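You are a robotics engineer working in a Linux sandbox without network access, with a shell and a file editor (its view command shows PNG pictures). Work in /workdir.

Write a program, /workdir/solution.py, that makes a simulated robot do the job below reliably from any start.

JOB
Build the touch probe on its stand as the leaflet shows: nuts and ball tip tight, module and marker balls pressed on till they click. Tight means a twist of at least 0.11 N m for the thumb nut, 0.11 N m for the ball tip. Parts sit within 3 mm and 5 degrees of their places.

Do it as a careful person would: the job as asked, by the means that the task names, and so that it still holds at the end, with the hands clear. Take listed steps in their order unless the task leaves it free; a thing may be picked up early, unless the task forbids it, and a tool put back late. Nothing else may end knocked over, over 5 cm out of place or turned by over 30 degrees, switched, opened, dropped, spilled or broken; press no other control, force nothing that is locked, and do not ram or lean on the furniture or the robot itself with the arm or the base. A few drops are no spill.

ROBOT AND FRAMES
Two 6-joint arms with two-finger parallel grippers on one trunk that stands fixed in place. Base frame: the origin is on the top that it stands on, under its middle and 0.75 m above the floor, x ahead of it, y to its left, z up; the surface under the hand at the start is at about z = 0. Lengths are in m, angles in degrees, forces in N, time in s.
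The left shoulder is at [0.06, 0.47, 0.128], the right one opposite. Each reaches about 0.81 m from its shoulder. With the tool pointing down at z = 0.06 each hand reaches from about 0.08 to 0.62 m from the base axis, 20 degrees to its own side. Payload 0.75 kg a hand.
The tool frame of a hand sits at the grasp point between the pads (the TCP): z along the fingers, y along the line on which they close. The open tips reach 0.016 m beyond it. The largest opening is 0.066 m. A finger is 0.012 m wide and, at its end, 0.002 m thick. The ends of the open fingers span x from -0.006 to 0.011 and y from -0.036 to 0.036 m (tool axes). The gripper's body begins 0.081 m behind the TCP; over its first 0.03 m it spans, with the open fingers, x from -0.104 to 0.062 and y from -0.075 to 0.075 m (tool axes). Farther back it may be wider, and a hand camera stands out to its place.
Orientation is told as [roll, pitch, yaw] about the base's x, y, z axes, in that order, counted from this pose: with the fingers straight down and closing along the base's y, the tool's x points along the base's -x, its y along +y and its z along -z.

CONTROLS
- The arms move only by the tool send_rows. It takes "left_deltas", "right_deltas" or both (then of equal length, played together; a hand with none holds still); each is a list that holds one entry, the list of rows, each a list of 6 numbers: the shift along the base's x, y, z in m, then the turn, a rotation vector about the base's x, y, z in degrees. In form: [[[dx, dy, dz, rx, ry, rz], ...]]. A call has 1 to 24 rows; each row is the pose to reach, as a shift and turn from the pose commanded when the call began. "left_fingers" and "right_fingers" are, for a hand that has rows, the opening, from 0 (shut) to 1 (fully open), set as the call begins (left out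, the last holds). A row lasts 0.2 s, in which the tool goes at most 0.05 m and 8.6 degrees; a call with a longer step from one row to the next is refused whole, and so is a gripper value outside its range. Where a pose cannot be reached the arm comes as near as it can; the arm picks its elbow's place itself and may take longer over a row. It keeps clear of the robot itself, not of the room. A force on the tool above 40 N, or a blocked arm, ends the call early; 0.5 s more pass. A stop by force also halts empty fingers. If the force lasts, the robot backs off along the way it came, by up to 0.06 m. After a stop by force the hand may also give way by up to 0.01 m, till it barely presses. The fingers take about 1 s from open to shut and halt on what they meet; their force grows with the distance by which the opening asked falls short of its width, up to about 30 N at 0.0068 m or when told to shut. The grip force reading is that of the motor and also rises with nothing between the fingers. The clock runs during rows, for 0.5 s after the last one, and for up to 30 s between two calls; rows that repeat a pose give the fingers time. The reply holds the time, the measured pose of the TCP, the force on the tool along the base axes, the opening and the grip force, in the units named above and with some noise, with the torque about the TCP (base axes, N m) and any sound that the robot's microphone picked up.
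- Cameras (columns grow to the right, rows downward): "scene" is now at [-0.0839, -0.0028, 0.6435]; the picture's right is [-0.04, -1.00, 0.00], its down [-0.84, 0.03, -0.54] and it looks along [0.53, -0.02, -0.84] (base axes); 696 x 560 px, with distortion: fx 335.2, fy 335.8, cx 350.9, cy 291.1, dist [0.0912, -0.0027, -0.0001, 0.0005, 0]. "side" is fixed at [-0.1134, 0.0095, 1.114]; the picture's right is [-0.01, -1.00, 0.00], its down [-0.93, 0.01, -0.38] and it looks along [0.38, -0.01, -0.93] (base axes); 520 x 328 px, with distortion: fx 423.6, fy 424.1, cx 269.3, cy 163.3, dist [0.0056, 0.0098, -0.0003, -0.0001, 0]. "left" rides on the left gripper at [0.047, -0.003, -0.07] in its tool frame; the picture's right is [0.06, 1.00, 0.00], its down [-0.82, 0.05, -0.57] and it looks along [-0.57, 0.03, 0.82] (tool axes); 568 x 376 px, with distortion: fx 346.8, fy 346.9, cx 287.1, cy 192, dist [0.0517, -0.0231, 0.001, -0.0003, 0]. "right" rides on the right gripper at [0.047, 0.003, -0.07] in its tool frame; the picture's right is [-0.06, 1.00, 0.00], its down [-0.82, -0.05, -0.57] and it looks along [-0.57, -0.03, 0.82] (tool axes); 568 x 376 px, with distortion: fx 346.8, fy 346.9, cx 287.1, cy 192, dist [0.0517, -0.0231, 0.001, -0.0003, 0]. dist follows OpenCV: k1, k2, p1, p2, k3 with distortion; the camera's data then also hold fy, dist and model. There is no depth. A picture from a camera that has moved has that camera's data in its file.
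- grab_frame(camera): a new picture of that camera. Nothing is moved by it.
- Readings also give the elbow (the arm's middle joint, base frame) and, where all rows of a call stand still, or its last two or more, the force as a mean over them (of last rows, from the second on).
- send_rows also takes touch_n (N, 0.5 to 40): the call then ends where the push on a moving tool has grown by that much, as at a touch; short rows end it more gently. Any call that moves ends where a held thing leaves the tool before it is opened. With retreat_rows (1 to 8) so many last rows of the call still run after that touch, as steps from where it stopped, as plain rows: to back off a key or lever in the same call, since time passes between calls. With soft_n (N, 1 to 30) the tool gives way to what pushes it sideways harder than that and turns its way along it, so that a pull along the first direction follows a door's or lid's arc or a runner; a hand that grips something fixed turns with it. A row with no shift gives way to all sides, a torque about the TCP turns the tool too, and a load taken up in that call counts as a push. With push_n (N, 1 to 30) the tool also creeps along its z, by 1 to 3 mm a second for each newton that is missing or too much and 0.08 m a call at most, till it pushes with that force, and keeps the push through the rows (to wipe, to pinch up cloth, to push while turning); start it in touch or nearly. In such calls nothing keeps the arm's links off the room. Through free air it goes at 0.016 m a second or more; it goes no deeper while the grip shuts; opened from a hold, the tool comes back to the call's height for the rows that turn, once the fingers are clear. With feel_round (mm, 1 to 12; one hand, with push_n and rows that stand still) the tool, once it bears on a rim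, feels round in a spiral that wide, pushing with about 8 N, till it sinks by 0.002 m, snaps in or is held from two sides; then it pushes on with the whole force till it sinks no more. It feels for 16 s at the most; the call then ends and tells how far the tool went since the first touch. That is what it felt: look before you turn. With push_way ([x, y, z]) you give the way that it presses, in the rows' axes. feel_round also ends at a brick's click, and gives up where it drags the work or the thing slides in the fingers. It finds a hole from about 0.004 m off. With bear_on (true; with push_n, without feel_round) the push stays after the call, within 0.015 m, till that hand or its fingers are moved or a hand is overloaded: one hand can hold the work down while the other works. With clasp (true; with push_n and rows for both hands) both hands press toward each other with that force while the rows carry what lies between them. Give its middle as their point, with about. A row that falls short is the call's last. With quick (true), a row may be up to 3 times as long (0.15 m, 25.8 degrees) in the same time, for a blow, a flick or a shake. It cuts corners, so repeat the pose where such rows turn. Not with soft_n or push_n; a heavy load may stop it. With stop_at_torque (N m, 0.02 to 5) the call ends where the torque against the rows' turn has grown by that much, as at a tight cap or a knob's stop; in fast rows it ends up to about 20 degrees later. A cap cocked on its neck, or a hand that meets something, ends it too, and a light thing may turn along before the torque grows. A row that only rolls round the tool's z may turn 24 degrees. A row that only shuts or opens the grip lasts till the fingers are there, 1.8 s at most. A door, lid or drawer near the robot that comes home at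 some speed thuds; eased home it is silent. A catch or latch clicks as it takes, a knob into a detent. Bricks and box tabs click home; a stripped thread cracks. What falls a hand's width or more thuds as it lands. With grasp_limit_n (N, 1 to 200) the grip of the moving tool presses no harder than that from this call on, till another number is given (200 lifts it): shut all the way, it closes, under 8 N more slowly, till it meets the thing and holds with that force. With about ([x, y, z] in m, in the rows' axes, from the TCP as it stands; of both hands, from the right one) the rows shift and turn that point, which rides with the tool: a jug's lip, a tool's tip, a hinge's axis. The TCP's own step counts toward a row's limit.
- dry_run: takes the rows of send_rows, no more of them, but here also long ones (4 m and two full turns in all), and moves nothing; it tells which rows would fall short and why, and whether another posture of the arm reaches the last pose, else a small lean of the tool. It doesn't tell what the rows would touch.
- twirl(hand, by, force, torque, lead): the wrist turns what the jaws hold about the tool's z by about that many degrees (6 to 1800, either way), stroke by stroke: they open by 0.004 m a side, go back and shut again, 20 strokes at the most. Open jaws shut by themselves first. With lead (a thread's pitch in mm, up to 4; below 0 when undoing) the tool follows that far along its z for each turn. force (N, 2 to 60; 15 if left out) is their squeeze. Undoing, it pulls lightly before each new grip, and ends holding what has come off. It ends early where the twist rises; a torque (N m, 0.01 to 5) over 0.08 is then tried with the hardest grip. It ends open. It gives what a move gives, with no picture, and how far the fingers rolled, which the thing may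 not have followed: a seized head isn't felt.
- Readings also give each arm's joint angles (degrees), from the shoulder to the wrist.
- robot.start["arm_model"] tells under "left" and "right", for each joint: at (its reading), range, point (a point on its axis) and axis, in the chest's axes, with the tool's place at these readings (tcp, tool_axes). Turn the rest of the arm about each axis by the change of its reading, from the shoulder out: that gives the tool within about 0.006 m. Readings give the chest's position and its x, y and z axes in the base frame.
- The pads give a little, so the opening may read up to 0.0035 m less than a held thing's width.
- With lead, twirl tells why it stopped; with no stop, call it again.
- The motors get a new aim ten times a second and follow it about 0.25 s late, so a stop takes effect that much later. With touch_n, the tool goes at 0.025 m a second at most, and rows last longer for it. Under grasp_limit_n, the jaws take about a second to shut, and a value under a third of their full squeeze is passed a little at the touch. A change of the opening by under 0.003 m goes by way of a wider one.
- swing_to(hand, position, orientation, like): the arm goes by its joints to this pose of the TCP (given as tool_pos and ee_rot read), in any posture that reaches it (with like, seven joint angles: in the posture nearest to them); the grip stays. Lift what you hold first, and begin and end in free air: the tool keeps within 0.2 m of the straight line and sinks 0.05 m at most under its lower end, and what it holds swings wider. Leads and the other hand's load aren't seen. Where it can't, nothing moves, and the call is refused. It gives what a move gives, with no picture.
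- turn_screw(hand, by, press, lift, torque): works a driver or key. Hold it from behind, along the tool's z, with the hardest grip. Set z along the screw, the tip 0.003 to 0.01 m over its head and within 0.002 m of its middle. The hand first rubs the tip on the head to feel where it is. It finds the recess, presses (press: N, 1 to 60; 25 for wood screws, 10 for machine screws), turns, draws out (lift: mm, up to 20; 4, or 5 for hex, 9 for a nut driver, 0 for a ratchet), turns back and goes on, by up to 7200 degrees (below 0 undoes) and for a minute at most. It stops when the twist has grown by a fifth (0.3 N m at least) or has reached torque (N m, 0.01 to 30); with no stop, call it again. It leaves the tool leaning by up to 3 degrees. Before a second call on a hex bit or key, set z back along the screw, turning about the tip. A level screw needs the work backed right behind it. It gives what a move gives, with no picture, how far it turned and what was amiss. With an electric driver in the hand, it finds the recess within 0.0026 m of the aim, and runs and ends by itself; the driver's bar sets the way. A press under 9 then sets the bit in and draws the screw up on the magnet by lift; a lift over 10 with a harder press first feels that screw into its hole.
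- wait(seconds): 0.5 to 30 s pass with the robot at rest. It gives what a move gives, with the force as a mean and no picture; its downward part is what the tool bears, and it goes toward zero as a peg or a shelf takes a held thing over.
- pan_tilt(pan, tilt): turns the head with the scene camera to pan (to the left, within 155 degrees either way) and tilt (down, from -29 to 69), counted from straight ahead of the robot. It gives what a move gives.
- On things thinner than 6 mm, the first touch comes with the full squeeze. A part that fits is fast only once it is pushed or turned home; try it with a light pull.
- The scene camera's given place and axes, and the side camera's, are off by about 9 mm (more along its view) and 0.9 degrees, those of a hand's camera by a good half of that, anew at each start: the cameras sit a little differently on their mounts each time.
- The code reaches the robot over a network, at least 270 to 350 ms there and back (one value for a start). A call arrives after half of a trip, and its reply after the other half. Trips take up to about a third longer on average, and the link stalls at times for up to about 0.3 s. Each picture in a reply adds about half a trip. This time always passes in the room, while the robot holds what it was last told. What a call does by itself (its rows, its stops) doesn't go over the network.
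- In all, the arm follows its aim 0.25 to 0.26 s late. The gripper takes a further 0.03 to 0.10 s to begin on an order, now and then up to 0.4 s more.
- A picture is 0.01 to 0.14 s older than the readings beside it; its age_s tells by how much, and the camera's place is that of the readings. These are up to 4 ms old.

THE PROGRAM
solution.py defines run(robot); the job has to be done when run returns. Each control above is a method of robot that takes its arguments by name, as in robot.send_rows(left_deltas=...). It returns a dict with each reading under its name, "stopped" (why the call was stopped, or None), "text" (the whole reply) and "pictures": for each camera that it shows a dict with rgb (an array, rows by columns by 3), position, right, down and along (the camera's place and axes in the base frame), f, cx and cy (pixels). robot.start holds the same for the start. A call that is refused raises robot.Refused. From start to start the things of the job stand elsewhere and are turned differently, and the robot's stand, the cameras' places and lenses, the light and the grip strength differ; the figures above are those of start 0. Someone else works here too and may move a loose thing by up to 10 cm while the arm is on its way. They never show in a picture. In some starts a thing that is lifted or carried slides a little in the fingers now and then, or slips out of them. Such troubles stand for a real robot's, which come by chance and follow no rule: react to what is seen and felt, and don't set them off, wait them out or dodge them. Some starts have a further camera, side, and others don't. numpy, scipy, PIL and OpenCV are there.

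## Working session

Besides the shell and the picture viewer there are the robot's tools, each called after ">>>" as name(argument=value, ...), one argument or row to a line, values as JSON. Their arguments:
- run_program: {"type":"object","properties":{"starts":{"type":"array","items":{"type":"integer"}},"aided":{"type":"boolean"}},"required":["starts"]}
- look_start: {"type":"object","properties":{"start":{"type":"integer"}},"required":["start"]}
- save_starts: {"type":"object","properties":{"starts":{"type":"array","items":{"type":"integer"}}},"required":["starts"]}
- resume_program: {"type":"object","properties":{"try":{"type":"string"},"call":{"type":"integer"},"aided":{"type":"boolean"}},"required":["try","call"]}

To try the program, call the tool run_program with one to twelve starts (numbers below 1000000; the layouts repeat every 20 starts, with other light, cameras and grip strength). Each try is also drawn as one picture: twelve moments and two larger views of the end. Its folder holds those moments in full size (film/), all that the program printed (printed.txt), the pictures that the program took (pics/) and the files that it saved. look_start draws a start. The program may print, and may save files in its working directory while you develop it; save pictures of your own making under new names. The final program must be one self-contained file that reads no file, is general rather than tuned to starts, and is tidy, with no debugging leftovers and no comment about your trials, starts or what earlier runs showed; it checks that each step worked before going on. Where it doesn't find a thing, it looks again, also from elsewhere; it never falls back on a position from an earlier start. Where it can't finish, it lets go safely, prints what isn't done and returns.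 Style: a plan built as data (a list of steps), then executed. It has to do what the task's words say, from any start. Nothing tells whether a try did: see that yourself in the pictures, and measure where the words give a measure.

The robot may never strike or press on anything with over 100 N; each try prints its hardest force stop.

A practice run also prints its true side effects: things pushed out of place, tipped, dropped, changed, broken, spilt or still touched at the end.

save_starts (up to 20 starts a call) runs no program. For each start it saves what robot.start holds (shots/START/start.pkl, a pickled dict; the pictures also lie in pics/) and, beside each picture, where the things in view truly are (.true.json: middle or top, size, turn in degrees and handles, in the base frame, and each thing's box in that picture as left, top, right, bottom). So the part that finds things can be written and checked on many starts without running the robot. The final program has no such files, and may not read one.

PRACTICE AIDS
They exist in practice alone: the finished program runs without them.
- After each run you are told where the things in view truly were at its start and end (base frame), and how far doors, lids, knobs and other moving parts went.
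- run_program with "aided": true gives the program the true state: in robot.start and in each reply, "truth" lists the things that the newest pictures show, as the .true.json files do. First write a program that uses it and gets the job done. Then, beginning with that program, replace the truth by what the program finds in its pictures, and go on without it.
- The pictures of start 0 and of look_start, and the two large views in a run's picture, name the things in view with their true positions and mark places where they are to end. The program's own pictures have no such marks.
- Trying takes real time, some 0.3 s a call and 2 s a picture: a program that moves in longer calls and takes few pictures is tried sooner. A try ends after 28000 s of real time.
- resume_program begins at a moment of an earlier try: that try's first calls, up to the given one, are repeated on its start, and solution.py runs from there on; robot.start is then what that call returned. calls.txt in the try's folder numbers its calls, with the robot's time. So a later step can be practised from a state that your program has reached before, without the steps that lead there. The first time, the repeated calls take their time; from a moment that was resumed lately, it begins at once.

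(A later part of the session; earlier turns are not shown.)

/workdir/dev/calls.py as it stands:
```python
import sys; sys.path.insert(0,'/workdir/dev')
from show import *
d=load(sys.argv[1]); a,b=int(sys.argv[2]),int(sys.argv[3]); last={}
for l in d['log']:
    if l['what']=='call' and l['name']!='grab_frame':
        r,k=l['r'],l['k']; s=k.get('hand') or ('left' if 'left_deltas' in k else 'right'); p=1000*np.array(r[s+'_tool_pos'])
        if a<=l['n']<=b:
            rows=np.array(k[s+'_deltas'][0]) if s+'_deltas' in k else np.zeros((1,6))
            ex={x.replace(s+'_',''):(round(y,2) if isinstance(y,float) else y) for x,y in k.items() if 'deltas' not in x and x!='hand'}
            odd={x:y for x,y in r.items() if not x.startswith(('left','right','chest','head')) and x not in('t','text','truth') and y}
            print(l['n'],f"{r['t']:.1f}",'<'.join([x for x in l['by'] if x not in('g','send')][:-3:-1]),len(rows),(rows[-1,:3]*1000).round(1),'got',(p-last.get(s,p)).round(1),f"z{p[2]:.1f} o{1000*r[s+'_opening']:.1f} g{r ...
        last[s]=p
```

```bash
cd /workdir && cat src/h_survey.py src/i_inspect.py
```

```text
from g_calibrate import *

# ---------------------------------------------------------------- finding the parts

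SURVEY = (  # where the left hand looks (x, y) and with which yaw; the right hand mirrors it
    (210, 50, -80), (480, 50, -50), (350, 150, -80), (500, 260, -60), (220, 260, -100), (350, 380, -80),
    (220, 480, -100), (360, 560, -80), (500, 480, -50), (500, 550, 50), (360, 480, 80), (220, 550, 90),
    (220, 320, 90), (360, 260, 70), (510, 350, 30), (490, 120, -10), (210, 90, 20))
TABLE = np.stack(np.meshgrid(np.arange(640.0, 64, -1), np.arange(680.0, -680, -1), [0.0], indexing="ij"), -1)[:, :, 0]
SIGNAL_COLOURS = {MODULE: GREEN, STEM: RED, BUSH: TEAL, NUT: BRASS}
LOOK_ALIKES = (TIP, CELL, MARKER)
ASKEW = (30, 60, 120, 150)  # tilts of a part that has fallen against something
HEIGHT_ERRORS = (-8, -4, 0, 4, 8)
LIKELY, SURE = 0.3, 0.5  # scores of a match that is worth a closer look, and of one that leaves no doubt


def table_map(pictures, images, height, steepness):
    """Lays images, one for each picture, on the table; the greater the steepness, the more steep views count."""
    total, weight = 0, np.zeros(TABLE.shape[:2], np.float32)
    coarse = cv2.resize(TABLE, None, fx=0.125, fy=0.125, interpolation=cv2.INTER_AREA) + height * Z
    for picture, image in zip(pictures, images):
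        share = ((picture.eye[2] - height) / norm(coarse - picture.eye)) ** steepness
        pixels, share = (cv2.resize(layer.astype(np.float32), weight.shape[::-1])
                         for layer in (picture.pixels(coarse), share))
        share *= cv2.remap(picture.clear, pixels, None, cv2.INTER_NEAREST)
        laid = cv2.remap(image, pixels, None, cv2.INTER_LINEAR, borderMode=cv2.BORDER_REPLICATE)
        total, weight = total + np.atleast_3d(laid) * share[..., None], weight + share
    return total / (weight[..., None] + 1e-30), weight > 1e-9


def overview(pictures):
    """A picture of the table as from far above, put together from the given ones."""
    image, seen = table_map(pictures, [picture.smooth for picture in pictures], 8, 20)
    picture = Picture(dict(rgb=image.clip(0, 255), f=10000, cx=0, cy=0), frame(TABLE[0, 0] + 10008 * Z, -Z, -Y))
    picture.smooth, picture.clear = image, cv2.erode(seen.astype(np.uint8), np.ones((5, 5), np.uint8))
    return picture


def oddness(picture):
    """How much each pixel differs from its surroundings."""
    small = cv2.resize(picture.smooth.clip(0, 255).astype(np.uint8), None, fx=0.25, fy=0.25)
    usual = cv2.resize(cv2.medianBlur(small, 13), picture.clear.shape[::-1])
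    return np.minimum(np.abs(picture.smooth - usual).max(2), 60) / 60


def peaks(response, least, count):
    """The places on the table where a response is greatest."""
    response = cv2.GaussianBlur(response.astype(np.float32), (0, 0), 4)
    tops = (response >= cv2.dilate(response, np.ones((15, 15), np.uint8))) & (response > least)
    columns, rows = cv2.connectedComponentsWithStats(tops.astype(np.uint8))[3][1:].astype(int).T
    return TABLE[rows, columns][np.argsort(-response[rows, columns])[:count]]


def spins(kind, pose):
    """A pose in all its turns about its own axis."""
    return [pose @ spun(2, spin) for spin in np.arange(0, kind.period or 1, min(15, 300 / kind.shape.radius))]


def resting_poses(world, kind, point, tilts=None, step=20):
    """Poses in which a kind of thing may rest, with its middle over a point."""
    poses = []
    for lean in tilts or kind.rests:
        if lean % 180:
            turns = [spun(2, yaw) @ spun(1, lean) @ spun(2, spin)
                     for yaw in range(0, 180 if kind.reversible and lean == 90 else 360, step)
                     for spin in range(0, kind.period or 1, 90 if kind.period == 180 else 20)]
        else:
            turns = spins(kind, spun(1, lean))
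        for rotation in turns:
            thing = Thing(kind, rotation)
            poses.append(shift(*(point - thing.middle)[:2], world.floor(point) - thing.bottom) @ rotation)
    return poses


def best_views(world, pictures, point, size, count=3):
    """The pictures that show a place best: near, whole, and from different sides."""
    around = point + size * np.r_[heading(np.arange(0, 360, 60)), [Z]] + 8 * Z
    shown = {picture: picture.shows(around, world.assembly + world.obstacles).mean() for picture in pictures}
    chosen = []
    for _ in range(count):
        def merit(picture):
            apart = min([angle_between(picture.eye - point, other.eye - point) for other in chosen] + [35])
            return shown[picture] ** 3 * (apart + 8) * (min(angle_between(picture.eye - point, Z), 30) + 25) \
                * picture.scale(point) ** 1.5
        left = [picture for picture in pictures if picture not in chosen and shown[picture] > 0.6]
        chosen += sorted(left, key=merit)[-1:]
    return chosen


def overlap(thing, others, slack=12):
    """The share of a thing's core that lies within another thing, give or take some slack in height."""
    core = moved(thing.pose, 0.5 * (thing.kind.shape.corners[::4] + thing.kind.shape.middle))
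    return max([0] + [np.mean(other.distance(core + (other.middle - thing.middle).clip(-slack, slack) * Z) < 0)
                      for other in others])


def clash(world, thing):
    """The share of a thing that would take up the room of what is built already."""
    if tilt(thing.pose) < 10 and world.perches(thing.kind, thing.middle, 6):
        return 0
    return max(overlap(thing, world.assembly, 0), overlap(thing, [one for one in world.assembly if one.kind is thing.kind]))


def large_things(world, above, kind):
    """The best match for a large, flat kind of thing in each stretch of the table."""
    return [matches(kind, resting_poses(world, kind, np.array([340, y, 0]), [0])[::1 + 5 * (kind in (RING, PLATE))],
                    [above], 270 - 0.75 * kind.shape.radius)[0] for y in range(-440, 441, 220)]


def find_boards(world, pictures, above):
    for board in sorted(large_things(world, above, BOARD), key=lambda board: -board.score):
        if board.score > 0.42 and not overlap(board, world.boards):
            board.pose = above.fit([board], np.diag([9, 9, 1e-4, 1e-4, 1e-4, 4]))[0] @ board.pose
            turns = [board.pose @ spun(2, yaw) for yaw in range(0, 360, 90)]
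            near = best_views(world, pictures, board.middle, 90, 4) or [above]
            world.fixtures.append(max((matches(kind, turns, near, 3, play=0.8)[0] for kind in PEGS),
                                      key=lambda pegs: pegs.score))
            world.boards.append(board)


def look_over(world):
    """A picture from the head camera, whose pose is put right by the stand and the boards."""
    world.clear_hands()
    head, stand = world.look_with_head(), world.stand
    head.pose = shift(*(stand.middle - matches(STAND, [stand.pose], [head], 45)[0].middle)) @ head.pose
    for reach in (10, 5):
        head.pose = inv(head.fit([stand, *world.boards], doubts(10, 1), reach=reach)[0]) @ head.pose
    return head


def find_obstacles(world, pictures):
    """Finds what stands behind the work area with the head camera, then more exactly in the hands' pictures."""
    def best_match(kind, x, y, views, reach):
        poses = [shift(x, y) @ spun(2, yaw) @ spun(1, kind.rests[0]) for yaw in OBSTACLES[kind]]
        return matches(kind, poses, views, reach, play=2)[0]

    def refined(guess):
        near = best_views(world, pictures, guess.pose[:3, 3] - 40 * X, 25, 4)
        guess, doubt = best_match(guess.kind, *guess.pose[:2, 3], near + 2 * [head], 25), doubts([5, 5, 0.1], 0.01, 4)
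        for view in 2 * [head, *near]:
            motion, doubt, _ = view.fit([guess], doubt + doubts([1, 1, 0], 0, 0.5), world.obstacles, reach=8)
            guess.pose = motion @ guess.pose
        return matches(guess.kind, [guess.pose], near + 4 * [head], 0, play=2)[0]

    head, world.obstacles = look_over(world), []
    for kind in OBSTACLES:
        guesses = [best_match(kind, world.stand.middle[0] + WORK_DEPTH + x, y, [head], 50)
                   for x in (10, 100) for y in range(-540, 541, 90)]
        best = max(map(refined, sorted(guesses, key=SCORE)[-10:]), key=SCORE)
        if best.score > LIKELY:
            world.obstacles.append(best)


def plausibility(world, thing):
    """A factor for a match's score, by how likely a part is to be found so."""
    fallen, lean = thing.kind in world.fallen, tilt(thing.pose)
    mistaken = sum(thing.kind is phantom.kind and norm(thing.middle - phantom.middle) < 20 for phantom in world.phantoms)
    remote = (thing.middle - world.stand.middle)[0] > WORK_DEPTH
    return (1 if lean < 10 else 0.92 if fallen or lean < 100 else 0.7) * 0.85 ** min(mistaken, 3) * 0.9 ** remote


def find_parts(world, pictures, above):
    """Adds to the world those parts that it lacks and the pictures show."""
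    def places(kind, thorough):
        if kind in SIGNAL_COLOURS:
            layer = above.layers[SIGNAL_COLOURS[kind] + 2].astype(np.float32)
            points = peaks(layer - cv2.morphologyEx(layer, cv2.MORPH_OPEN, np.ones((41, 41))), 30, 16)
        else:
            points = peaks(odd, 0.15, 300) if thorough or not kind.bulky else []
        points = [point for point in points if (point - world.stand.middle)[0] < TABLE_DEPTH
                  and min(thing.distance(point + 10 * Z) for thing in world.parts + world.fixtures[:3]) > 3]
        return points + [thing.middle * [1, 1, 0] for thing in (large_things(world, above, kind) if kind.bulky else [])]

    def on_stand(kind):
        """Places on the stand and close beside it."""
        across = np.arange(-4, 5) * 1.6 * reach(kind)
        grid = np.array(list(itertools.product(across, across, [0])))
        return moved(world.stand.pose, grid[norm(grid) < 80 + kind.shape.size]) * [1, 1, 0]

    def reach(kind):
        return np.clip(0.8 * kind.shape.size, 13, 20)

    def recognise(kind, foot, poses):
        views = best_views(world, pictures, foot, 0.8 * kind.shape.radius, 4)
        if len(views) < 2:
            return []
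        near = [other for other in world.parts + world.obstacles if other.distance(foot) < 100]
        found = matches(kind, poses[::1 + 4 * (kind in (RING, PLATE))], views, reach(kind), HEIGHT_ERRORS, near, 0.8)
        for thing in found[:10]:
            thing.score *= plausibility(world, thing)
        return sorted(found[:10], key=lambda thing: -thing.score)[:4]

    def candidates(kind, thorough):
        fallen = thorough and kind in world.fallen
        tilts = kind.rests if fallen or (thorough and not kind.bulky) else [0]
        spots = [(point, tilts) for point in places(kind, thorough)]
        spots += [(point, kind.rests + ASKEW) for point in on_stand(kind) if fallen]
        guesses = [(point + world.floor(point) * Z, resting_poses(world, kind, point, leans, 20 if len(leans) < 4 else 30))
                   for point, leans in spots]
        guesses += [(pose[:3, 3], spins(kind, pose)) for pose in world.perches(kind, world.stand.middle, 100)]
        return [thing for foot, poses in guesses for thing in recognise(kind, foot, poses)]

    odd = table_map(pictures, [oddness(picture) for picture in pictures], 13, 2)[0]
    for thorough in (False, True):
        for kinds in ((RING, PLATE, STAR), SIGNAL_COLOURS, LOOK_ALIKES):
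            found = [thing for kind in kinds if world.lacking(kind) for thing in candidates(kind, thorough)]
            for thing in sorted(found, key=lambda thing: -thing.score):
                wanted = thing.score > (LIKELY if thorough else SURE) and world.lacking(thing.kind)
                if wanted and not overlap(thing, world.loose) and not clash(world, thing):
                    world.parts.append(thing)


def survey(world):
    """Looks over the whole table with both hands and finds the loose parts anew."""
    pictures = []
    for arm in sorted(world.arms, key=lambda arm: arm not in world.busy):
        side = np.sign(arm.linkage.shoulder[1])
        for x, y, yaw in SURVEY:
            pictures += world.look_at(arm, np.array([x, side * y, 0]), 300, side * yaw + world.whim(25), 10)
    above = overview(pictures)
    if not world.boards:
        find_boards(world, pictures, above)
    find_obstacles(world, pictures)
    world.parts = world.assembly
    find_parts(world, pictures, above)
from h_survey import *

# ---------------------------------------------------------------- looking closely


def leaning_poses(world, kind, point):
    """Poses in which a kind of thing may lean on a board's edge, with its middle over a point."""
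    poses = []
    for board, side in itertools.product(world.boards, (X, Y, -X, -Y)):
        outward = board.pose[:3, :3] @ side
        beyond = (point - board.middle) @ outward - BOARD.shape.corners[:, 0].max()
        if abs(beyond) < kind.shape.radius + 4 and board.distance(point) < kind.shape.radius + 6:
            poses += [about(point + 6 * Z, np.r_[0, 0, 3 - world.floor(point) * 0.7, lean * np.cross(Z, outward)]) @ pose
                      for lean in ((8,) if kind.bulky else (14, 26, 38))
                      for pose in resting_poses(world, kind, point, [0])]
    return poses


def track(thing, picture, doubt, others, reach):
    """Fits a thing's pose to one more picture; returns the doubt left and the share of its edges that fits."""
    others = [other for other in others if other is not thing]
    thing.pose = matches(thing.kind, [thing.pose], [picture], reach, others=others)[0].pose
    doubt = doubt + doubts(1.5, 0.1)
    motion, doubt, share = picture.fit([thing], doubt, others, reach=4 + thing.kind.shape.size / 15)
    thing.pose = motion @ thing.pose
    thing.score = picture.scores(thing, np.zeros((1, 3)), others)[0]
    return doubt, share


def judge(world, part, pictures, kind):
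    """The likeliest pose of a kind of thing in a part's place, from some close pictures."""
    def weigh(poses, lean_doubt, favour):
        for guess in matches(kind, poses, pictures, 9, HEIGHT_ERRORS, others, play=0.6)[:3] if poses else []:
            doubt, marks = doubts(1.5, lean_doubt, 8), []
            for picture in 2 * pictures:
                doubt, share = track(guess, picture, doubt, others, 2.5)
                marks.append((guess.score, share, picture.trace(guess, others).weights.sum()))
            guess.score, share, outline = np.mean(marks[len(pictures):], 0)
            footing = 0.7 if guess.bottom < -6 else np.interp(abs(world.hovering(guess)), (2, 6), (1, 0.92))
            merits[guess] = favour * footing * (guess.score + 2 * share) * outline ** 0.15

    point, merits = part.middle * [1, 1, 0], {}
    others = [other for other in world.parts if other is not part and norm(other.middle - part.middle) < 150]
    leaning, tumbled = leaning_poses(world, kind, point), kind in world.fallen or part.tries > 2
    weigh(resting_poses(world, kind, point, [0], 12), 3 if leaning else 0.4, 1.15)
    weigh(leaning, 8, 1.05)
    for perch, favour in zip(world.perches(kind, point, 15 + 10 * kind.bulky), (1.25, 1.15)):
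        weigh(spins(kind, perch) if favour < 1.2 else [perch], 2, favour)
    for lean in kind.rests[1:]:
        if lean < 180 or tumbled:
            weigh(resting_poses(world, kind, point, [lean], 12), 8, 1)
    if kind is MODULE or part.tries > 1:
        weigh(resting_poses(world, kind, point, [12], 45), 8, 1.05)
    if tumbled:
        weigh(resting_poses(world, kind, point, ASKEW, 30), 10, 1)
        weigh([part.pose], 10, 1)
    if tumbled and kind.bulky:
        best = max(merits, key=merits.get).pose
        for side in [best] if kind is PLATE else [best, best @ kind.flip]:
            weigh([side @ spun(2, spin) for spin in range(0, kind.period, 4)], 3, 1.15 if tilt(side) < 90 else 1.05)
    return max(merits, key=merits.get)


def mistaken(world, part, score, pictures):
    """Whether a part turns out to be one of another kind, which is then noted there."""
    kinds = [kind for kind in LOOK_ALIKES
             if kind is not part.kind and sum(other.kind is kind for other in world.assembly) < KIT[kind]]
    if part.kind in LOOK_ALIKES and kinds and pictures and score < SURE + 0.05:
        rival = max((judge(world, part, pictures, kind) for kind in kinds), key=SCORE)
        if rival.score > max(score, LIKELY) + 0.08:
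            if not world.lacking(rival.kind):
                for doubted in sorted((other for other in world.loose if other.kind is rival.kind), key=SCORE)[:1]:
                    world.parts.remove(doubted)
            world.parts += [rival] * bool(world.lacking(rival.kind))
            return True
    return False


def close_view(world, arm, part, yaw, lean, earlier=()):
    """A pose from which to see a part past its neighbours, and not as in earlier pictures; None if there is none."""
    def suits(eye):
        return (all(angle_between(eye - middle, picture.eye - middle) > 25 for picture in earlier)
                and not any(screen.hides(eye, middle[None], 7) for screen in screens))

    middle = part.middle
    screens = [other for other in world.parts + world.obstacles if 9 < other.distance(middle) < 100]
    return world.viewpoint(arm, middle, 135 + 2 * part.kind.shape.size, yaw + world.whim(10), lean, suits)


def inspect(world, arm, part, yaw):
    """Looks closely at a loose part from two sides and notes its pose; forgets it if it isn't there."""
    pictures = []
    for turned, lean in ((80, -20), (0, 0)):
        pose = close_view(world, arm, part, yaw + turned, lean, pictures)
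        if pose is not None:
            pictures.append(world.look_from(arm, pose))
    verdict = judge(world, part, pictures, part.kind) if pictures else part
    if mistaken(world, part, verdict.score, pictures) or verdict.score < LIKELY + 0.05 or clash(world, verdict) > 0.5:
        world.lose(part)
        world.phantoms.append(part)
        return False
    part.pose, part.score = verdict.pose, verdict.score
    return True


def look_around(world, point):
    """Looks for missing parts round a point, with both hands if it is near the stand."""
    near_stand = norm((point - world.stand.middle)[:2]) < 100
    point, pictures = np.r_[point[:2], 0.3 * max(part.top for part in world.assembly) * near_stand], []
    for arm in sorted(world.arms, key=lambda arm: arm not in world.busy) if near_stand else [world.nearest_arm(point)]:
        for turned in (60, 0, -60) if near_stand else (100, 35, -35, -100):
            yaw = bearing(point - arm.linkage.shoulder) + turned + world.whim(15)
            pictures += world.look_at(arm, point, 320, yaw, 10)
    if pictures:
        find_parts(world, pictures, overview(pictures))


def search(world, kind):
    """Looks for a missing part where it was last seen, or else all over the table."""
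    if world.leads:
        look_around(world, world.leads.pop())
    else:
        survey(world)
        world.leads = [world.stand.middle] * bool(world.lacking(kind))
```

```bash
cd /workdir && cat src/j_grasp.py src/l_screw.py src/m_turn.py; cat build.py dev/hooks.py dev/m_none.py
```

```text
from i_inspect import *

# ---------------------------------------------------------------- picking up

PAD = np.array([2.5, 0, 12])  # the spot between the fingertips that takes hold
HOVER = 40.0  # how far from a part the hand takes its last look at it
PEEKING = 44  # the opening through which the camera sees a part from there
HOPELESS = 38  # the cost of a grasp that is sure to run into something
Grasp = namedtuple("Grasp", "cost grip width arm opening goal", defaults=[None] * 5)
COST = attrgetter("cost")


def awkwardness(world, arm, pose, opening, part, lift=HOVER):
    """How ill a tool pose suits the arm and the things round it."""
    if pose[2, 2] > -0.5 and pose[2, 3] < 130:
        return np.inf
    q, raised = arm.solve(pose), arm.solve(shift(z=lift) @ pose)
    spare = min(arm.linkage.leeway(q, opening), arm.linkage.leeway(raised, opening))
    if spare < 0:
        return np.inf
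    balls = arm.balls(q, opening)
    if (balls[:, 2] - balls[:, 3]).min() < -2:
        return np.inf
    large = balls[balls[:, 3] > 7]
    approach = [large + np.r_[offset, 0] for offset in (-HOVER * pose[:3, 2], 25 * Z, 55 * Z, 90 * Z)]
    gaps = world.gaps(np.concatenate([balls, *approach]), [part])
    return (3 * np.exp(-spare / 10) + 6 * np.exp(-spare / 1.5)
            + np.sum(4 * np.exp(-gaps.clip(-8) / 1.5) + 0.5 * np.exp(-gaps.clip(0) / 8))
            + world.overreach(balls) / 8 + norm(pose[:3, 3] - arm.linkage.shoulder) / 300 + abs(q[5]) / 400)


def fouling(part, pose, opening):
    """How badly the hand would meet the part itself, other than with the fingertips, on its way to a pose."""
    balls = hand_balls(round(opening))
    balls = balls[balls[:, 2] < -3]
    way = (pose, shift(z=20) @ pose, shift(z=45) @ pose, pose @ shift(z=-HOVER))
    gap = (part.distance(np.array([moved(stop, balls[:, :3]) for stop in way])) - balls[:, 3]).min()
    return 4 * np.exp(-max(gap, -8) / 1.5)


@lru_cache(maxsize=None)
def symmetries(kind):
    """The turns after which a kind of part looks the same."""
    spins = [spun(2, angle) for angle in range(0, 360, kind.period or 15)]
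    return spins + [kind.flip @ spin for spin in spins] * kind.reversible


def grips(kind, leans):
    """Ways to hold a kind of part, with the hand leaning from its axis by each of some angles."""
    def spot(hold, lean):
        return hold.spot if abs(lean) < 90 else np.where(Z, kind.shape.middle, hold.spot)

    return [Grasp(abs(wrap(lean, 180)) / 15 + rank, inv(view_pose(spot(hold, lean), hold.direction + side, lean, PAD)),
                  hold.width)
            for lean in leans for rank, hold in enumerate(kind.holds) for side in (-90, 90)[:1 + (kind.period == 120)]]


def end_grips(kind):
    """Ways to hold a lying part by its two ends."""
    return [Grasp(0, inv(shift(*kind.shape.middle) @ spun(0, 90) @ view_pose((0, 0, 0), 0, lean, PAD)), kind.shape.height)
            for lean in range(0, kind.period or 1, 30)]


def best_put(world, part, grasp, goals, lift):
    """Completes a grasp with the easiest way to put the part at one of the goals."""
    cost, goal = min(((cost + awkwardness(world, grasp.arm, goal @ turned @ inv(grasp.grip), grasp.width + 6, part, lift),
                       goal @ turned) for cost, goal in goals for turned in symmetries(part.kind)),
                     key=lambda put: put[0])
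    return grasp._replace(cost=grasp.cost + cost, goal=goal)


def plan_grasp(world, arms, part, ways, goals, lift):
    """The best way to take a part to one of the goals, each of which comes with a cost."""
    kind, best = part.kind, Grasp(np.inf)
    if not kind.period:
        part.pose = frame(part.pose[:3, 3], part.pose[:3, 2], Z if 3 < tilt(part.pose) < 177 else X)
    resting = shift(z=np.clip(-world.hovering(part), 0, 6)) @ part.pose

    def take(arm, grasp, turned, room):
        grip, opening = grasp.grip @ turned, grasp.width + room
        cost = grasp.cost + (room < 10) * 1.5 + awkwardness(world, arm, resting @ inv(grip), opening, part)
        if cost < HOPELESS:
            pose = part.pose @ inv(grip)
            cost += fouling(part, pose, opening) + 5 * sum(norm(step_between(pose, old)) < 25 for old in world.tried)
            hover, spread = arm.solve(pose @ shift(z=-HOVER)), max(opening, PEEKING)
            cost += HOPELESS * (arm.linkage.leeway(hover, spread) < 0)
            cost += 4 * np.exp(-max(world.gaps(arm.balls(hover, spread), [part]).min(), -8) / 4)
        return Grasp(cost, grip, grasp.width, arm, min(opening, WIDEST))

    takes = [min((take(arm, grasp, turned, room) for turned in symmetries(kind) for room in (14, 7)), key=COST)
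             for arm in arms for grasp in ways]
    for grasp in sorted(takes, key=COST):
        if grasp.cost + 1.5 < best.cost:
            best = min(best, best_put(world, part, grasp, goals, lift), key=COST)
    return best


def load_pose(arm):
    arm.load.pose = arm.pose @ arm.grip
    return arm.load.pose


def height_over(arm, goal):
    return moved(load_pose(arm), arm.load.kind.shape.middle)[2] - moved(goal, arm.load.kind.shape.middle)[2]


def sink(arm, goal, height, stride=15):
    """Lowers the held part till it is at a height over its goal or bears on something; returns its height."""
    for _ in range(16):
        above = height_over(arm, goal)
        if above < height or arm.push > TOUCH or arm.clicked:
            break
        arm.lower(np.clip(0.8 * (above - height) - 4, 2.2, stride))
    return height_over(arm, goal)


def pick_up(world, part, grasp):
    """Takes a part and lifts it clear; tells whether the hand has it."""
    arm = grasp.arm
    hover = part.pose @ inv(grasp.grip) @ shift(z=-HOVER)
    world.tried.append(part.pose @ inv(grasp.grip))
    world.travel(arm, shift(z=15) @ hover, max(grasp.opening, PEEKING))
    arm.land(hover)
    seen = Thing(part.kind, part.pose)
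    _, share = track(seen, arm.look(), doubts(1, 0.5, 1), [other for other in world.parts if other is not part], 5)
    if share < max(0.5 - 0.05 * part.tries, 0.3) or seen.score < LIKELY - 0.1:
        return False
    part.pose = seen.pose
    pose = part.pose @ inv(grasp.grip)
    arm.land(shift(z=15) @ pose, grasp.opening)
    if any(norm(arm.land(pose) * [1, 1, 0.7]) < allowed for allowed in (1.1, 1.4, 2, 3)):
        arm.set_fingers(0)
        width = arm.opening
        if -5 < width - grasp.width < 3.5:
            arm.load, arm.grip, arm.clicked = part, inv(arm.pose) @ part.pose, False
            arm.grip[1, 3] = grasp.grip[1, 3]
            tops = [other.top for other in world.assembly if norm((other.middle - part.middle)[:2]) < 45]
            arm.back_off((35 + max([part.bottom] + tops) - part.bottom) * Z)
            if arm.opening > min(width, grasp.width) - 3:
                return True
            sink(arm, part.pose, 0, stride=5)
    let_go(arm, grasp.opening)
    return False


def let_go(arm, opening, distance=HOVER):
    """Opens the hand and draws it back."""
    arm.load = None
    arm.set_fingers(opening)
    arm.back_off(-distance * unit(arm.pose[:3, 2] * [1, 1, 2.5]))
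from k_place import *

# ---------------------------------------------------------------- screwing

PITCH = 1.0
TIGHT = 0.11  # newton metres
SNUG = 0.15  # the height over its seat down to which a part is run before any is tightened


def screwing_pose(part, yaw):
    return view_pose(moved(part.pose, part.kind.holds[0].spot), yaw, 0, PAD * Z)


def screwing_stance(world, part, stroke):
    """The arm and the yaw in the middle of a stroke that keep the hand clearest of the rest."""
    def cost(stance):
        arm, yaw = stance
        roll = abs(arm.solve(screwing_pose(part, yaw))[5]) + stroke / 2
        return max(roll + 10 - JOINT_HIGH[5], 0) + sum(
            awkwardness(world, arm, screwing_pose(part, yaw + end), part.kind.holds[0].width + 8, part, 25)
            for end in (-stroke / 2, stroke / 2))

    inward = (world.stand.middle - part.middle)[:2]
    return min(itertools.product(world.arms, [bearing(inward)] if norm(inward) > 10 else range(0, 360, 10)), key=cost)


def screw(world, part, seat, height, lowest):
    """Turns a part from one height down to a lower one, stroke by stroke.

    Tells whether it is then seen to have come down, and whether the twist has ended two strokes running.
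    """
    def start():
        part.pose = world.place(seat, max(height, 0))
        return screwing_pose(part, yaw + seat.stroke / 2)

    width, lead, stops = part.kind.holds[0].width, PITCH * seat.stroke / 360, 0
    arm, yaw = screwing_stance(world, part, seat.stroke)
    world.travel(arm, shift(z=35) @ start(), width + 9)
    arm.land(shift(z=20) @ start())
    sight_assembly(world, arm.look(), seat, [part])
    arm.land(shift(z=12) @ start())
    arm.land(start())
    arm.relax()
    for count in range(1, 1 + round((height - lowest) / lead)):
        firm, twist = height < SNUG + 0.4, TIGHT + np.interp(height, (-1.5, -0.7), (0.005, 0.03))
        rows = np.linspace(arm.aim, arm.aim + seat.stroke * ROLL, 1 + round(seat.stroke / (5 if firm else 20)))
        arm.send([arm.aim, *rows], width - (9 if firm else 4), stop_at_torque=twist)
        stops = stops + 1 if firm and "torque" in str(arm.reply["stopped"]) else 0
        if stops == 2 or arm.opening < width - 4.5:
            break
        height -= lead
        aim = arm.nearest(start()) + arm.sag
        arm.send([np.where(ROLL, arm.aim, aim)] * 2 + [aim], width + 9)
        arm.sag = arm.sag + 0.25 * (arm.nearest(start()) - arm.q)
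        if count % 10 == 0:
            sight_assembly(world, arm.look(), seat, [part])
    let_go(arm, width + 9)
    return sight_seated(world, arm, part, seat) and part.pose[2, 3] < world.place(seat, 2.2)[2, 3], stops == 2
from l_screw import *

# ---------------------------------------------------------------- making a part easy to take

MEETINGS = [shift(230, y, z) @ spun(0, lean) @ spun(2, spin)
            for y in (-80, 0, 80) for z in (200, 250) for lean in (-90, 90) for spin in range(0, 360, 20)]


def handy_grasp(world, part):
    """The best way to set a part down upright or, failing that, on its side; None if there is no way."""
    kind = part.kind
    ways = [(grips(kind, range(-130, 131, 10) if kind.bulky else range(-60, 61, 10)), steady_tilts(kind))]
    if tilt(part.pose) > 125:
        ways.append((grips(kind, (-140, -130, 130, 140)), [90]))
    elif tilt(part.pose) > 60:
        sideways = grips(kind, [side * lean for side in (-1, 1) for lean in (70, 90, 110)]) + end_grips(kind)
        ways.append((ways[0][0] if kind.bulky else sideways, kind.rests[1:2]))
    grasps = [plan_grasp(world, [arm], part, held, free_places(world, arm, part, tilts), HOVER)
              for arm in world.arms for held, tilts in ways]
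    return min((grasp for grasp in grasps if grasp.cost < HOPELESS), default=None,
               key=lambda grasp: grasp.cost + 15 * (60 < tilt(grasp.goal) < 125))


def taking_over(world, giver):
    """The best way for the other hand to take a held part from its upper side, and where the hands meet for that."""
    def cost(arm, grip, goal):
        return sum(awkwardness(world, arm, goal @ inv(grip) @ shift(z=-back), WIDEST, part, 0) for back in (0, 120))

    part, taker = giver.load, next(arm for arm in world.arms if arm is not giver)
    width, taken = part.kind.holds[0].width, moved(inv(giver.grip), PAD)
    ways = [way.grip @ turned for way in grips(part.kind, [0]) for turned in symmetries(part.kind)]
    return min((Grasp(cost(giver, giver.grip, goal) + cost(taker, grip, goal), grip, width, taker, width + 16, goal)
                for grip in ways if norm(moved(inv(grip), PAD) - taken) > 25 for goal in MEETINGS), key=COST)


def hand_over(world, giver, grasp):
    """Passes the held part to the other hand."""
    part, taker = giver.load, grasp.arm
    world.busy.add(taker)
    world.fly(taker, grasp.goal @ inv(grasp.grip) @ shift(z=-120), grasp.opening)
    world.fly(giver, carrying(giver, grasp.goal, 0) @ shift(z=-120))
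    giver.advance(carrying(giver, grasp.goal, 0))
    try:
        taker.advance(load_pose(giver) @ inv(grasp.grip))
        taker.set_fingers(0)
        if -5 < taker.opening - grasp.width < 3.5:
            taker.load, taker.grip = part, grasp.grip
    finally:
        free = giver if taker.load else taker
        let_go(free, grasp.opening, 120)


def make_handy(world, part):
    """Sets a part down where and how it is easier to take."""
    if part.kind.bulky and tilt(part.pose) > 150:
        grasp = plan_grasp(world, world.arms, part, grips(part.kind, (170, 180, 190)), [(0, part.pose)], HOVER)
        if grasp.cost < HOPELESS and pick_up(world, part, grasp):
            passing = taking_over(world, grasp.arm)
            if passing.cost < HOPELESS:
                hand_over(world, grasp.arm, passing)
            put_aside(world, next(arm for arm in world.arms if arm.load))
    else:
        grasp = handy_grasp(world, part)
        if grasp and pick_up(world, part, grasp):
            set_down(world, grasp.arm, grasp.goal)
"""python build.py            -> final program
   python build.py dev/x.py   -> program with development hooks and the main() of that file"""
import sys,glob,re
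files=sorted(glob.glob('/workdir/src/*.py'))
text=open(files[0]).read().rstrip()+'\n'
for f in files[1:]: text+='\n\n'+re.sub(r'^from [a-z]_\w+ import \*\n','',open(f).read(),flags=re.M).strip()+'\n'
if sys.argv[1:]:
    text=text.replace('def run(robot):','def main(robot):')+open('/workdir/dev/hooks.py').read()
    for f in sys.argv[1:]: text+='\n'+open(f).read()
open('/workdir/solution.py','w').write(text); compile(text,'solution.py','exec'); print(len(text.split('\n')),'lines')


# ---- development hooks
import pickle,time,traceback,sys
np.set_printoptions(precision=2,suppress=True,linewidth=200)
LOG=[]; STATE={}
def note(*a):
    LOG.append(dict(what='note',n=STATE.get('n'),text=' '.join(str(x) for x in a)))
def brief(p): return np.r_[p[:3,3],tilt(p),bearing(p[:3,0])].round(1)
def snap(w): return dict(parts=[(t.kind.name,t.pose.copy(),t.score,SEATS.index(t.seat) if t.seat else None) for t in w.parts],boards=[(t.kind.name,t.pose.copy()) for t in w.boards],obstacles=[(t.kind.name,t.pose.copy()) for t in w.obstacles],extra=[(t.kind.name,t.pose.copy()) for t in w.fixtures[3:]],
    arms=[dict(offsets=a.offsets,mount=a.mount,given_mount=a.given_mount,footing=a.footing,aim=a.aim,sag=a.sag,q=a.q,opening=a.opening,casts=a.casts,linkage=dict(a.linkage.__dict__)) for a in w.arms],busy=[a.side for a in w.busy],loads=[(w.parts.index(a.load),a.grip) if a.load in w.parts else None for a in w.arms])
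class Spy:
    def __init__(s,robot): s.robot=robot; s.start=robot.start; s.Refused=robot.Refused; STATE['n']=0
    def __getattr__(s,name):
        def call(**k):
            t=time.time(); r=getattr(s.robot,name)(**k); STATE['n']+=1
            if r.get('truth'): STATE['truth']=r['truth']
            LOG.append(dict(what='call',n=STATE['n'],name=name,k=k,dt=time.time()-t,at=time.time(),r={a:b for a,b in r.items() if a!='pictures'},by=[f.name for f in traceback.extract_stack()[-8:-1]]))
            return r
        return call
_look=Arm.look
def look(s):
    p=_look(s); p.n=STATE['n']
    LOG.append(dict(what='look',n=p.n,side=s.side,png=cv2.imencode('.png',p.rgb)[1],pose=p.pose.copy(),q=p.q,opening=s.opening,tool=s.pose,focal=p.focal,centre=p.centre,lens=p.lens,by=traceback.extract_stack()[-2].name))
    return p
Arm.look=look
def spy_on(name,show):
    f=globals()[name]
    def g(*a,**k):
        r=f(*a,**k); note(name,show(r,*a,**k)); return r
    globals()[name]=g
spy_on('sight_stand',lambda r,p,s,sl:(brief(r[0]),round(r[1],2)))
spy_on('adjust',lambda r,w,s,m:(brief(w.stand.pose),r[:-36].reshape(-1,6).std(0),np.abs(r[-36:]).max().round(1)))
spy_on('sight_fingers',lambda r,a,p:None if r is None else step_between(a.mount,r))
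def run(robot):
    t0=time.time(); spy=Spy(robot)
    try: main(spy)
    except SystemError: print('halt')
    except Exception as e: note('tb',traceback.format_exc(limit=-4)); print('CRASH',repr(e)[:100])
    finally:
        start={k:v for k,v in STATE.get('start',robot.start).items() if k!='pictures'}
        pickle.dump(dict(log=LOG,start=start,world=snap(STATE['world']) if 'world' in STATE else None),open('data.pkl','wb'))
        open('notes.txt','w').write(''.join(f"{l['n']} {l['text']}\n" for l in LOG if l['what']=='note'))
        print('real',round(time.time()-t0),'calls',round(sum(l['dt'] for l in LOG if l['what']=='call')))
_init=World.__init__
def init(s,robot): _init(s,robot); STATE['world']=s
World.__init__=init
def short(k): return k.name.split()[-1]
def true_of(part):
    c=[t for t in STATE.get('truth') or [] if t['name']==part.kind.name]
    if not c: return None
    t=min(c,key=lambda t:norm(1000*np.array(t['centre'])-part.middle)); return (1000*np.array(t['centre'])).round(1),t.get('tilt'),t.get('yaw')
def force(a): return np.array(a.reply[a.side+'_ft_force'])
spy_on('judge',lambda r,w,p,P,k:f"{short(r.kind)} {r.middle} tilt {tilt(r.pose):.0f} score {r.score:.2f} views {len(P)} true {true_of(r)}")
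spy_on('plan_grasp',lambda r,w,arms,p,*a:f"{short(p.kind)} cost {r.cost:.1f}"+(f" {r.arm.side} open {r.opening} lean {180-tilt(r.grip):.0f}" if r.arm else ''))
spy_on('pick_up',lambda r,w,p,g:f"{r} opening {g.arm.opening:.1f} "+(f"grip-plan {step_between(g.grip,g.arm.grip)}" if r else ''))
_sl=sight_load
def sight_load(a,p):
    g=a.grip.copy(); r=_sl(a,p); note('sight_load',round(a.load.score,2),step_between(g,a.grip))
    LOG.append(dict(what='load',n=p.n,kind=a.load.kind.name,before=g,after=a.grip.copy())); return r
_sa=sight_assembly
def sight_assembly(w,p,*x):
    g=w.stand.pose; h=inv(g)@w.host(x[0]).pose; r=_sa(w,p,*x); h2=inv(w.stand.pose)@w.host(x[0]).pose; note('sight_assembly',round(w.stand.score,2),step_between(g,w.stand.pose)[[0,1,2,5]],'stand',brief(w.stand.pose),'host',step_between(h,h2),'now',np.r_[h2[:2,3],rotvec(h2)])
    LOG.append(dict(what='assembly',n=p.n,motion=np.eye(4),things=[(t.kind.name,t.pose.copy()) for t in w.assembly])); return r
spy_on('sink',lambda r,a,g,h,**k:f"to {h:.1f} at {r:.1f} miss {(g[:3,3]-a.load.pose[:3,3])[:2]} askew {rotvec(g@inv(a.load.pose)).round(1)} F {force(a)}")
spy_on('insert',lambda r,*a:r)
spy_on('click_home',lambda r,*a:r)
spy_on('set_down',lambda r,w,a,g:brief(g))
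spy_on('look_around',lambda r,w,p:(p,len(w.parts)))
spy_on('find_obstacles',lambda r,w,P:[(short(t.kind),round(float(t.score),2),brief(inv(shift(*w.stand.pose[:3,3]))@t.pose)[[0,1,4]]) for t in w.obstacles])
spy_on('survey',lambda r,w:len(w.parts))
_land=Arm.land
def land(s,*a,**k):
    r=_land(s,*a,**k); LOG.append(dict(what='land',n=STATE['n'],miss=r,k=s.landings,free=k.get('free',True),by=traceback.extract_stack()[-2].name)); return r
Arm.land=land
SEATS=[(list(s.arguments)+[None])[0] for s in PLAN]
BUDGET=dict(total=1700,step=330)
def stepper(i,f):
    def g(w,*seat):
        if STATE.get('step')!=i: STATE['step'],STATE['since']=i,STATE['n']
        if STATE['n']-STATE.get('n0',0)>BUDGET['total'] or STATE['n']-STATE['since']>BUDGET['step']: print('BUDGET at',PLAN[i].task if len(PLAN)>i else i); raise SystemError
        if seat: LOG.append(dict(what='step',n=STATE['n'],i=i,world=snap(w))); note('==== step',i,f.__name__,seat[0].kind.name)
        return guarded(f,w,*seat)
    return g
def guarded(f,w,*a):
    try: return f(w,*a)
    except (Mishap,w.robot.Refused) as e:
        note('!','!'+type(e).__name__,str(e)[:150],[str(a.reply['stopped'] or ('short' if a.astray else 'lost')).split('): ')[-1][:30] for a in w.busy]); raise
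    except SystemError: raise
    except Exception as e:
        STATE['crashes']=STATE.get('crashes',0)+1; note('!','!CRASH',repr(e)[:100],traceback.extract_tb(e.__traceback__)[-1].name); print('CRASH',repr(e)[:60])
        if STATE['crashes']>2: raise
        note('tb',traceback.format_exc(limit=-3))
PLAN=[s._replace(action=stepper(i,s.action)) for i,s in enumerate(PLAN[:-1])]+PLAN[-1:]
_fh=free_hands
def free_hands(w): guarded(_fh,w)
_ss=sight_seated
def sight_seated(w,a,part,seat):
    r=_ss(w,a,part,seat); s=step_between(w.place(seat),part.pose).round(1); note('seated',f"{s[2]}{'' if r else '!NO'}",round(part.score,2),s,'true',true_of(part))
    LOG.append(dict(what='thing',n=STATE['n'],kind=part.kind.name,pose=part.pose.copy())); return r
spy_on('screw',lambda r,*a:r)
def restore(robot,s,start):
    r=type('R',(),{})(); r.start=start; w=World(r); w.robot=robot
    kinds={k.name:k for k in list(globals().values())+list(PEGS) if isinstance(k,Kind)}
    for a,x in zip(w.arms,s['arms']):
        a.robot=robot
        for k in ('offsets','mount','given_mount','footing','aim','sag','q','opening','casts'): setattr(a,k,x.get(k,a.sag))
    w.parts=[Thing(kinds[n],p,sc,None if b is None else SEATS[b]) for n,p,sc,b in s['parts']]; w.stand=w.parts[0]
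    w.boards=[Thing(kinds[n],p) for n,p in s['boards']]; w.fixtures+=[Thing(kinds[n],p) for n,p in s['extra']]
    w.obstacles=[Thing(kinds[n],p) for n,p in s.get('obstacles',[])]
    w.busy={a for a in w.arms if a.side in s['busy']}
    for a,x in zip(w.arms,s['loads']):
        if x: a.load,a.grip=w.parts[x[0]],x[1]
    return w
```

```bash
cd /workdir && python dev/calls.py 032_start142 962 976; cat dev/ed.py; cat dev/sum.py | head -40
```

```text
962 2164.3 land<land 10 [ -0.5  -0.1 -14.8] got [ -0.7  -0.2 -14.2] z31.2 o30.1 g0 F [-0.5, 0.3, 1.4]  
963 2165.9 set_fingers<pick_up 2 [0. 0. 0.] got [ 0.   0.  -0.1] z31.1 o14.5 g33 F [1.0, -0.6, 5.1] {'fingers': 0.0} 
964 2168.0 move<back_off 6 [ 3.4  0.7 43.2] got [-1.1 -0.6 36.5] z67.6 o14.5 g33 F [0.3, 0.1, -3.5]  
965 2171.7 move<fly 14 [ 56.7 410.6 134.6] got [ 64.  408.9 132.7] z200.3 o14.5 g33 F [-5.1, -6.7, -2.9]  
966 2174.5 land<land 10 [  1.3  -1.  -14.2] got [ -2.1   3.  -12.2] z188.1 o14.5 g33 F [1.2, 2.4, 2.2]  
968 2178.7 land<land 10 [ 0.6 -1.3 -9.3] got [ -0.4  -1.3 -11.3] z176.8 o14.5 g32 F [2.5, 3.9, 2.3]  
969 2181.5 land<land 10 [ 0.6  0.2 -9.8] got [  1.2  -0.3 -11. ] z165.8 o14.5 g33 F [3.5, 6.6, 4.0]  {'heard': 'snap'}
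970 2183.0 relax<click_home 3 [-1.   0.2  6.4] got [-0.2 -0.2 -0.5] z165.3 o14.5 g33 F [-1.3, -1.4, -2.9]  {'heard': 'pop'}
971 2186.0 land<land 11 [ 0.8 -0.7 19.6] got [ 0.7 -1.  32.5] z197.8 o14.5 g34 F [-0.1, -0.3, 1.6]  
973 2190.4 land<land 10 [ -0.5   0.6 -16.7] got [ -1.8   0.4 -24.6] z173.2 o14.5 g33 F [-1.5, -3.4, -2.1]  
974 2193.3 land<land 10 [ 0.3  0.5 -8.8] got [ 2.5  1.4 -0.9] z172.3 o14.5 g33 F [1.0, 2.2, 2.8]  
975 2194.6 lower<sink 2 [-0.   0.  -2.2] got [-0.8 -0.1 -2.1] z170.2 o14.5 g33 F [2.5, 4.6, 10.0]  
976 2196.1 press<click_home 3 [-0.8 -1.  -5.9] got [-0.8  0.2 -5. ] z165.2 o14.5 g33 F [-2.0, -1.1, 2.1]  {'heard': 'snap'}
def sub(f,*pairs):
    f='/workdir/src/'+f if '/' not in f else f; s=open(f).read()
    for a,b in zip(pairs[::2],pairs[1::2]):
        if isinstance(a,tuple):
            assert s.count(a[0])==1,(s.count(a[0]),a[0]); i=s.index(a[0]); j=s.index(a[1],i+1) if a[1] else len(s); s=s[:i]+b+s[j:]
        else:
            assert s.count(a)==1,(s.count(a),a); s=s.replace(a,b)
    open(f,'w').write(s)
"""one line per step: python dev/sum.py RUN... [-k kind] [-t (troubled steps only)]"""
import sys,re,glob
args=sys.argv[1:]; kind=None; trouble='-t' in args; args=[a for a in args if a!='-t']
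if '-k' in args: i=args.index('-k'); kind=args[i+1]; args=args[:i]+args[i+2:]
num=lambda s:[float(x) for x in re.findall(r'-?\d+\.?\d*(?:e[-+]\d+)?',s)]
for run in sorted(sum([glob.glob('/workdir/runs/'+a+'*') for a in args],[])):
    rows=[]; last=None; plan=''
    if not glob.glob(run+'/notes.txt'): continue
    for l in open(run+'/notes.txt'):
        w=l.split()
        if len(w)<2 or not w[0].isdigit(): continue
        if w[1]=='====':
            if w[3]!=last: rows.append([f"{run.split('start')[-1]}:{w[0]} {w[-1]}{'*' if w[4]=='tighten' else ''}"])
            else: rows[-1].append(f'|{w[0]}')
            last=w[3]; continue
        if not rows: continue
        r=rows[-1]
        if w[1]=='plan_grasp': plan=f"{w[5][0].upper()}{w[9]}/c{w[4]}" if len(w)>5 else 'inf'
        elif w[1]=='judge':
            t,s=num(l.split('tilt')[1])[:2]
            if t>4 or s<.45: r.append(f'j{t:.0f}/{s}')
        elif w[1]=='pick_up': r.append(plan+('' if w[2]=='True' else ' NOPICK'))
        elif w[1]=='sight_load':
            v=num(l)[1:]
            if v[0]<.4 or abs(v[1])>2 or abs(v[3])>2 or abs(v[5])>3: r.append(f'(f{v[0]} x{v[1]:.0f} z{v[3]:.0f} r{v[5]:.0f})')
        elif w[1]=='sight_assembly':
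            v=num(l)[1:]
            if v[0]<.45 or max(map(abs,v[1:3]))>2.5: r.append(f'(A{v[0]} {v[1]:.0f},{v[2]:.0f})')
        elif w[1]=='sink':
            if not(r[-1]==w[5]): r.append(w[5])
        elif w[1]=='click_home': r.append('click' if w[2]=='True' else 'noclick')
        elif w[1]=='insert': r.append('in' if w[2]=='True' else 'FAIL')
        elif w[1]=='seated': r.append(f'[{w[2]}/{w[3]}]')
        elif w[1] in('set_down','look_around','survey'): r.append(w[1])
        elif w[1]=='!': r.append(' '.join(w[2:]).replace("!Mishap ['lost']",'')[:70])
    for r in rows:
        s=' '.join(r)
        if (kind is None or kind in r[0]) and (not trouble or re.search(r'\||\(|noclick|!',s)): print(s[:int(1500)])
```

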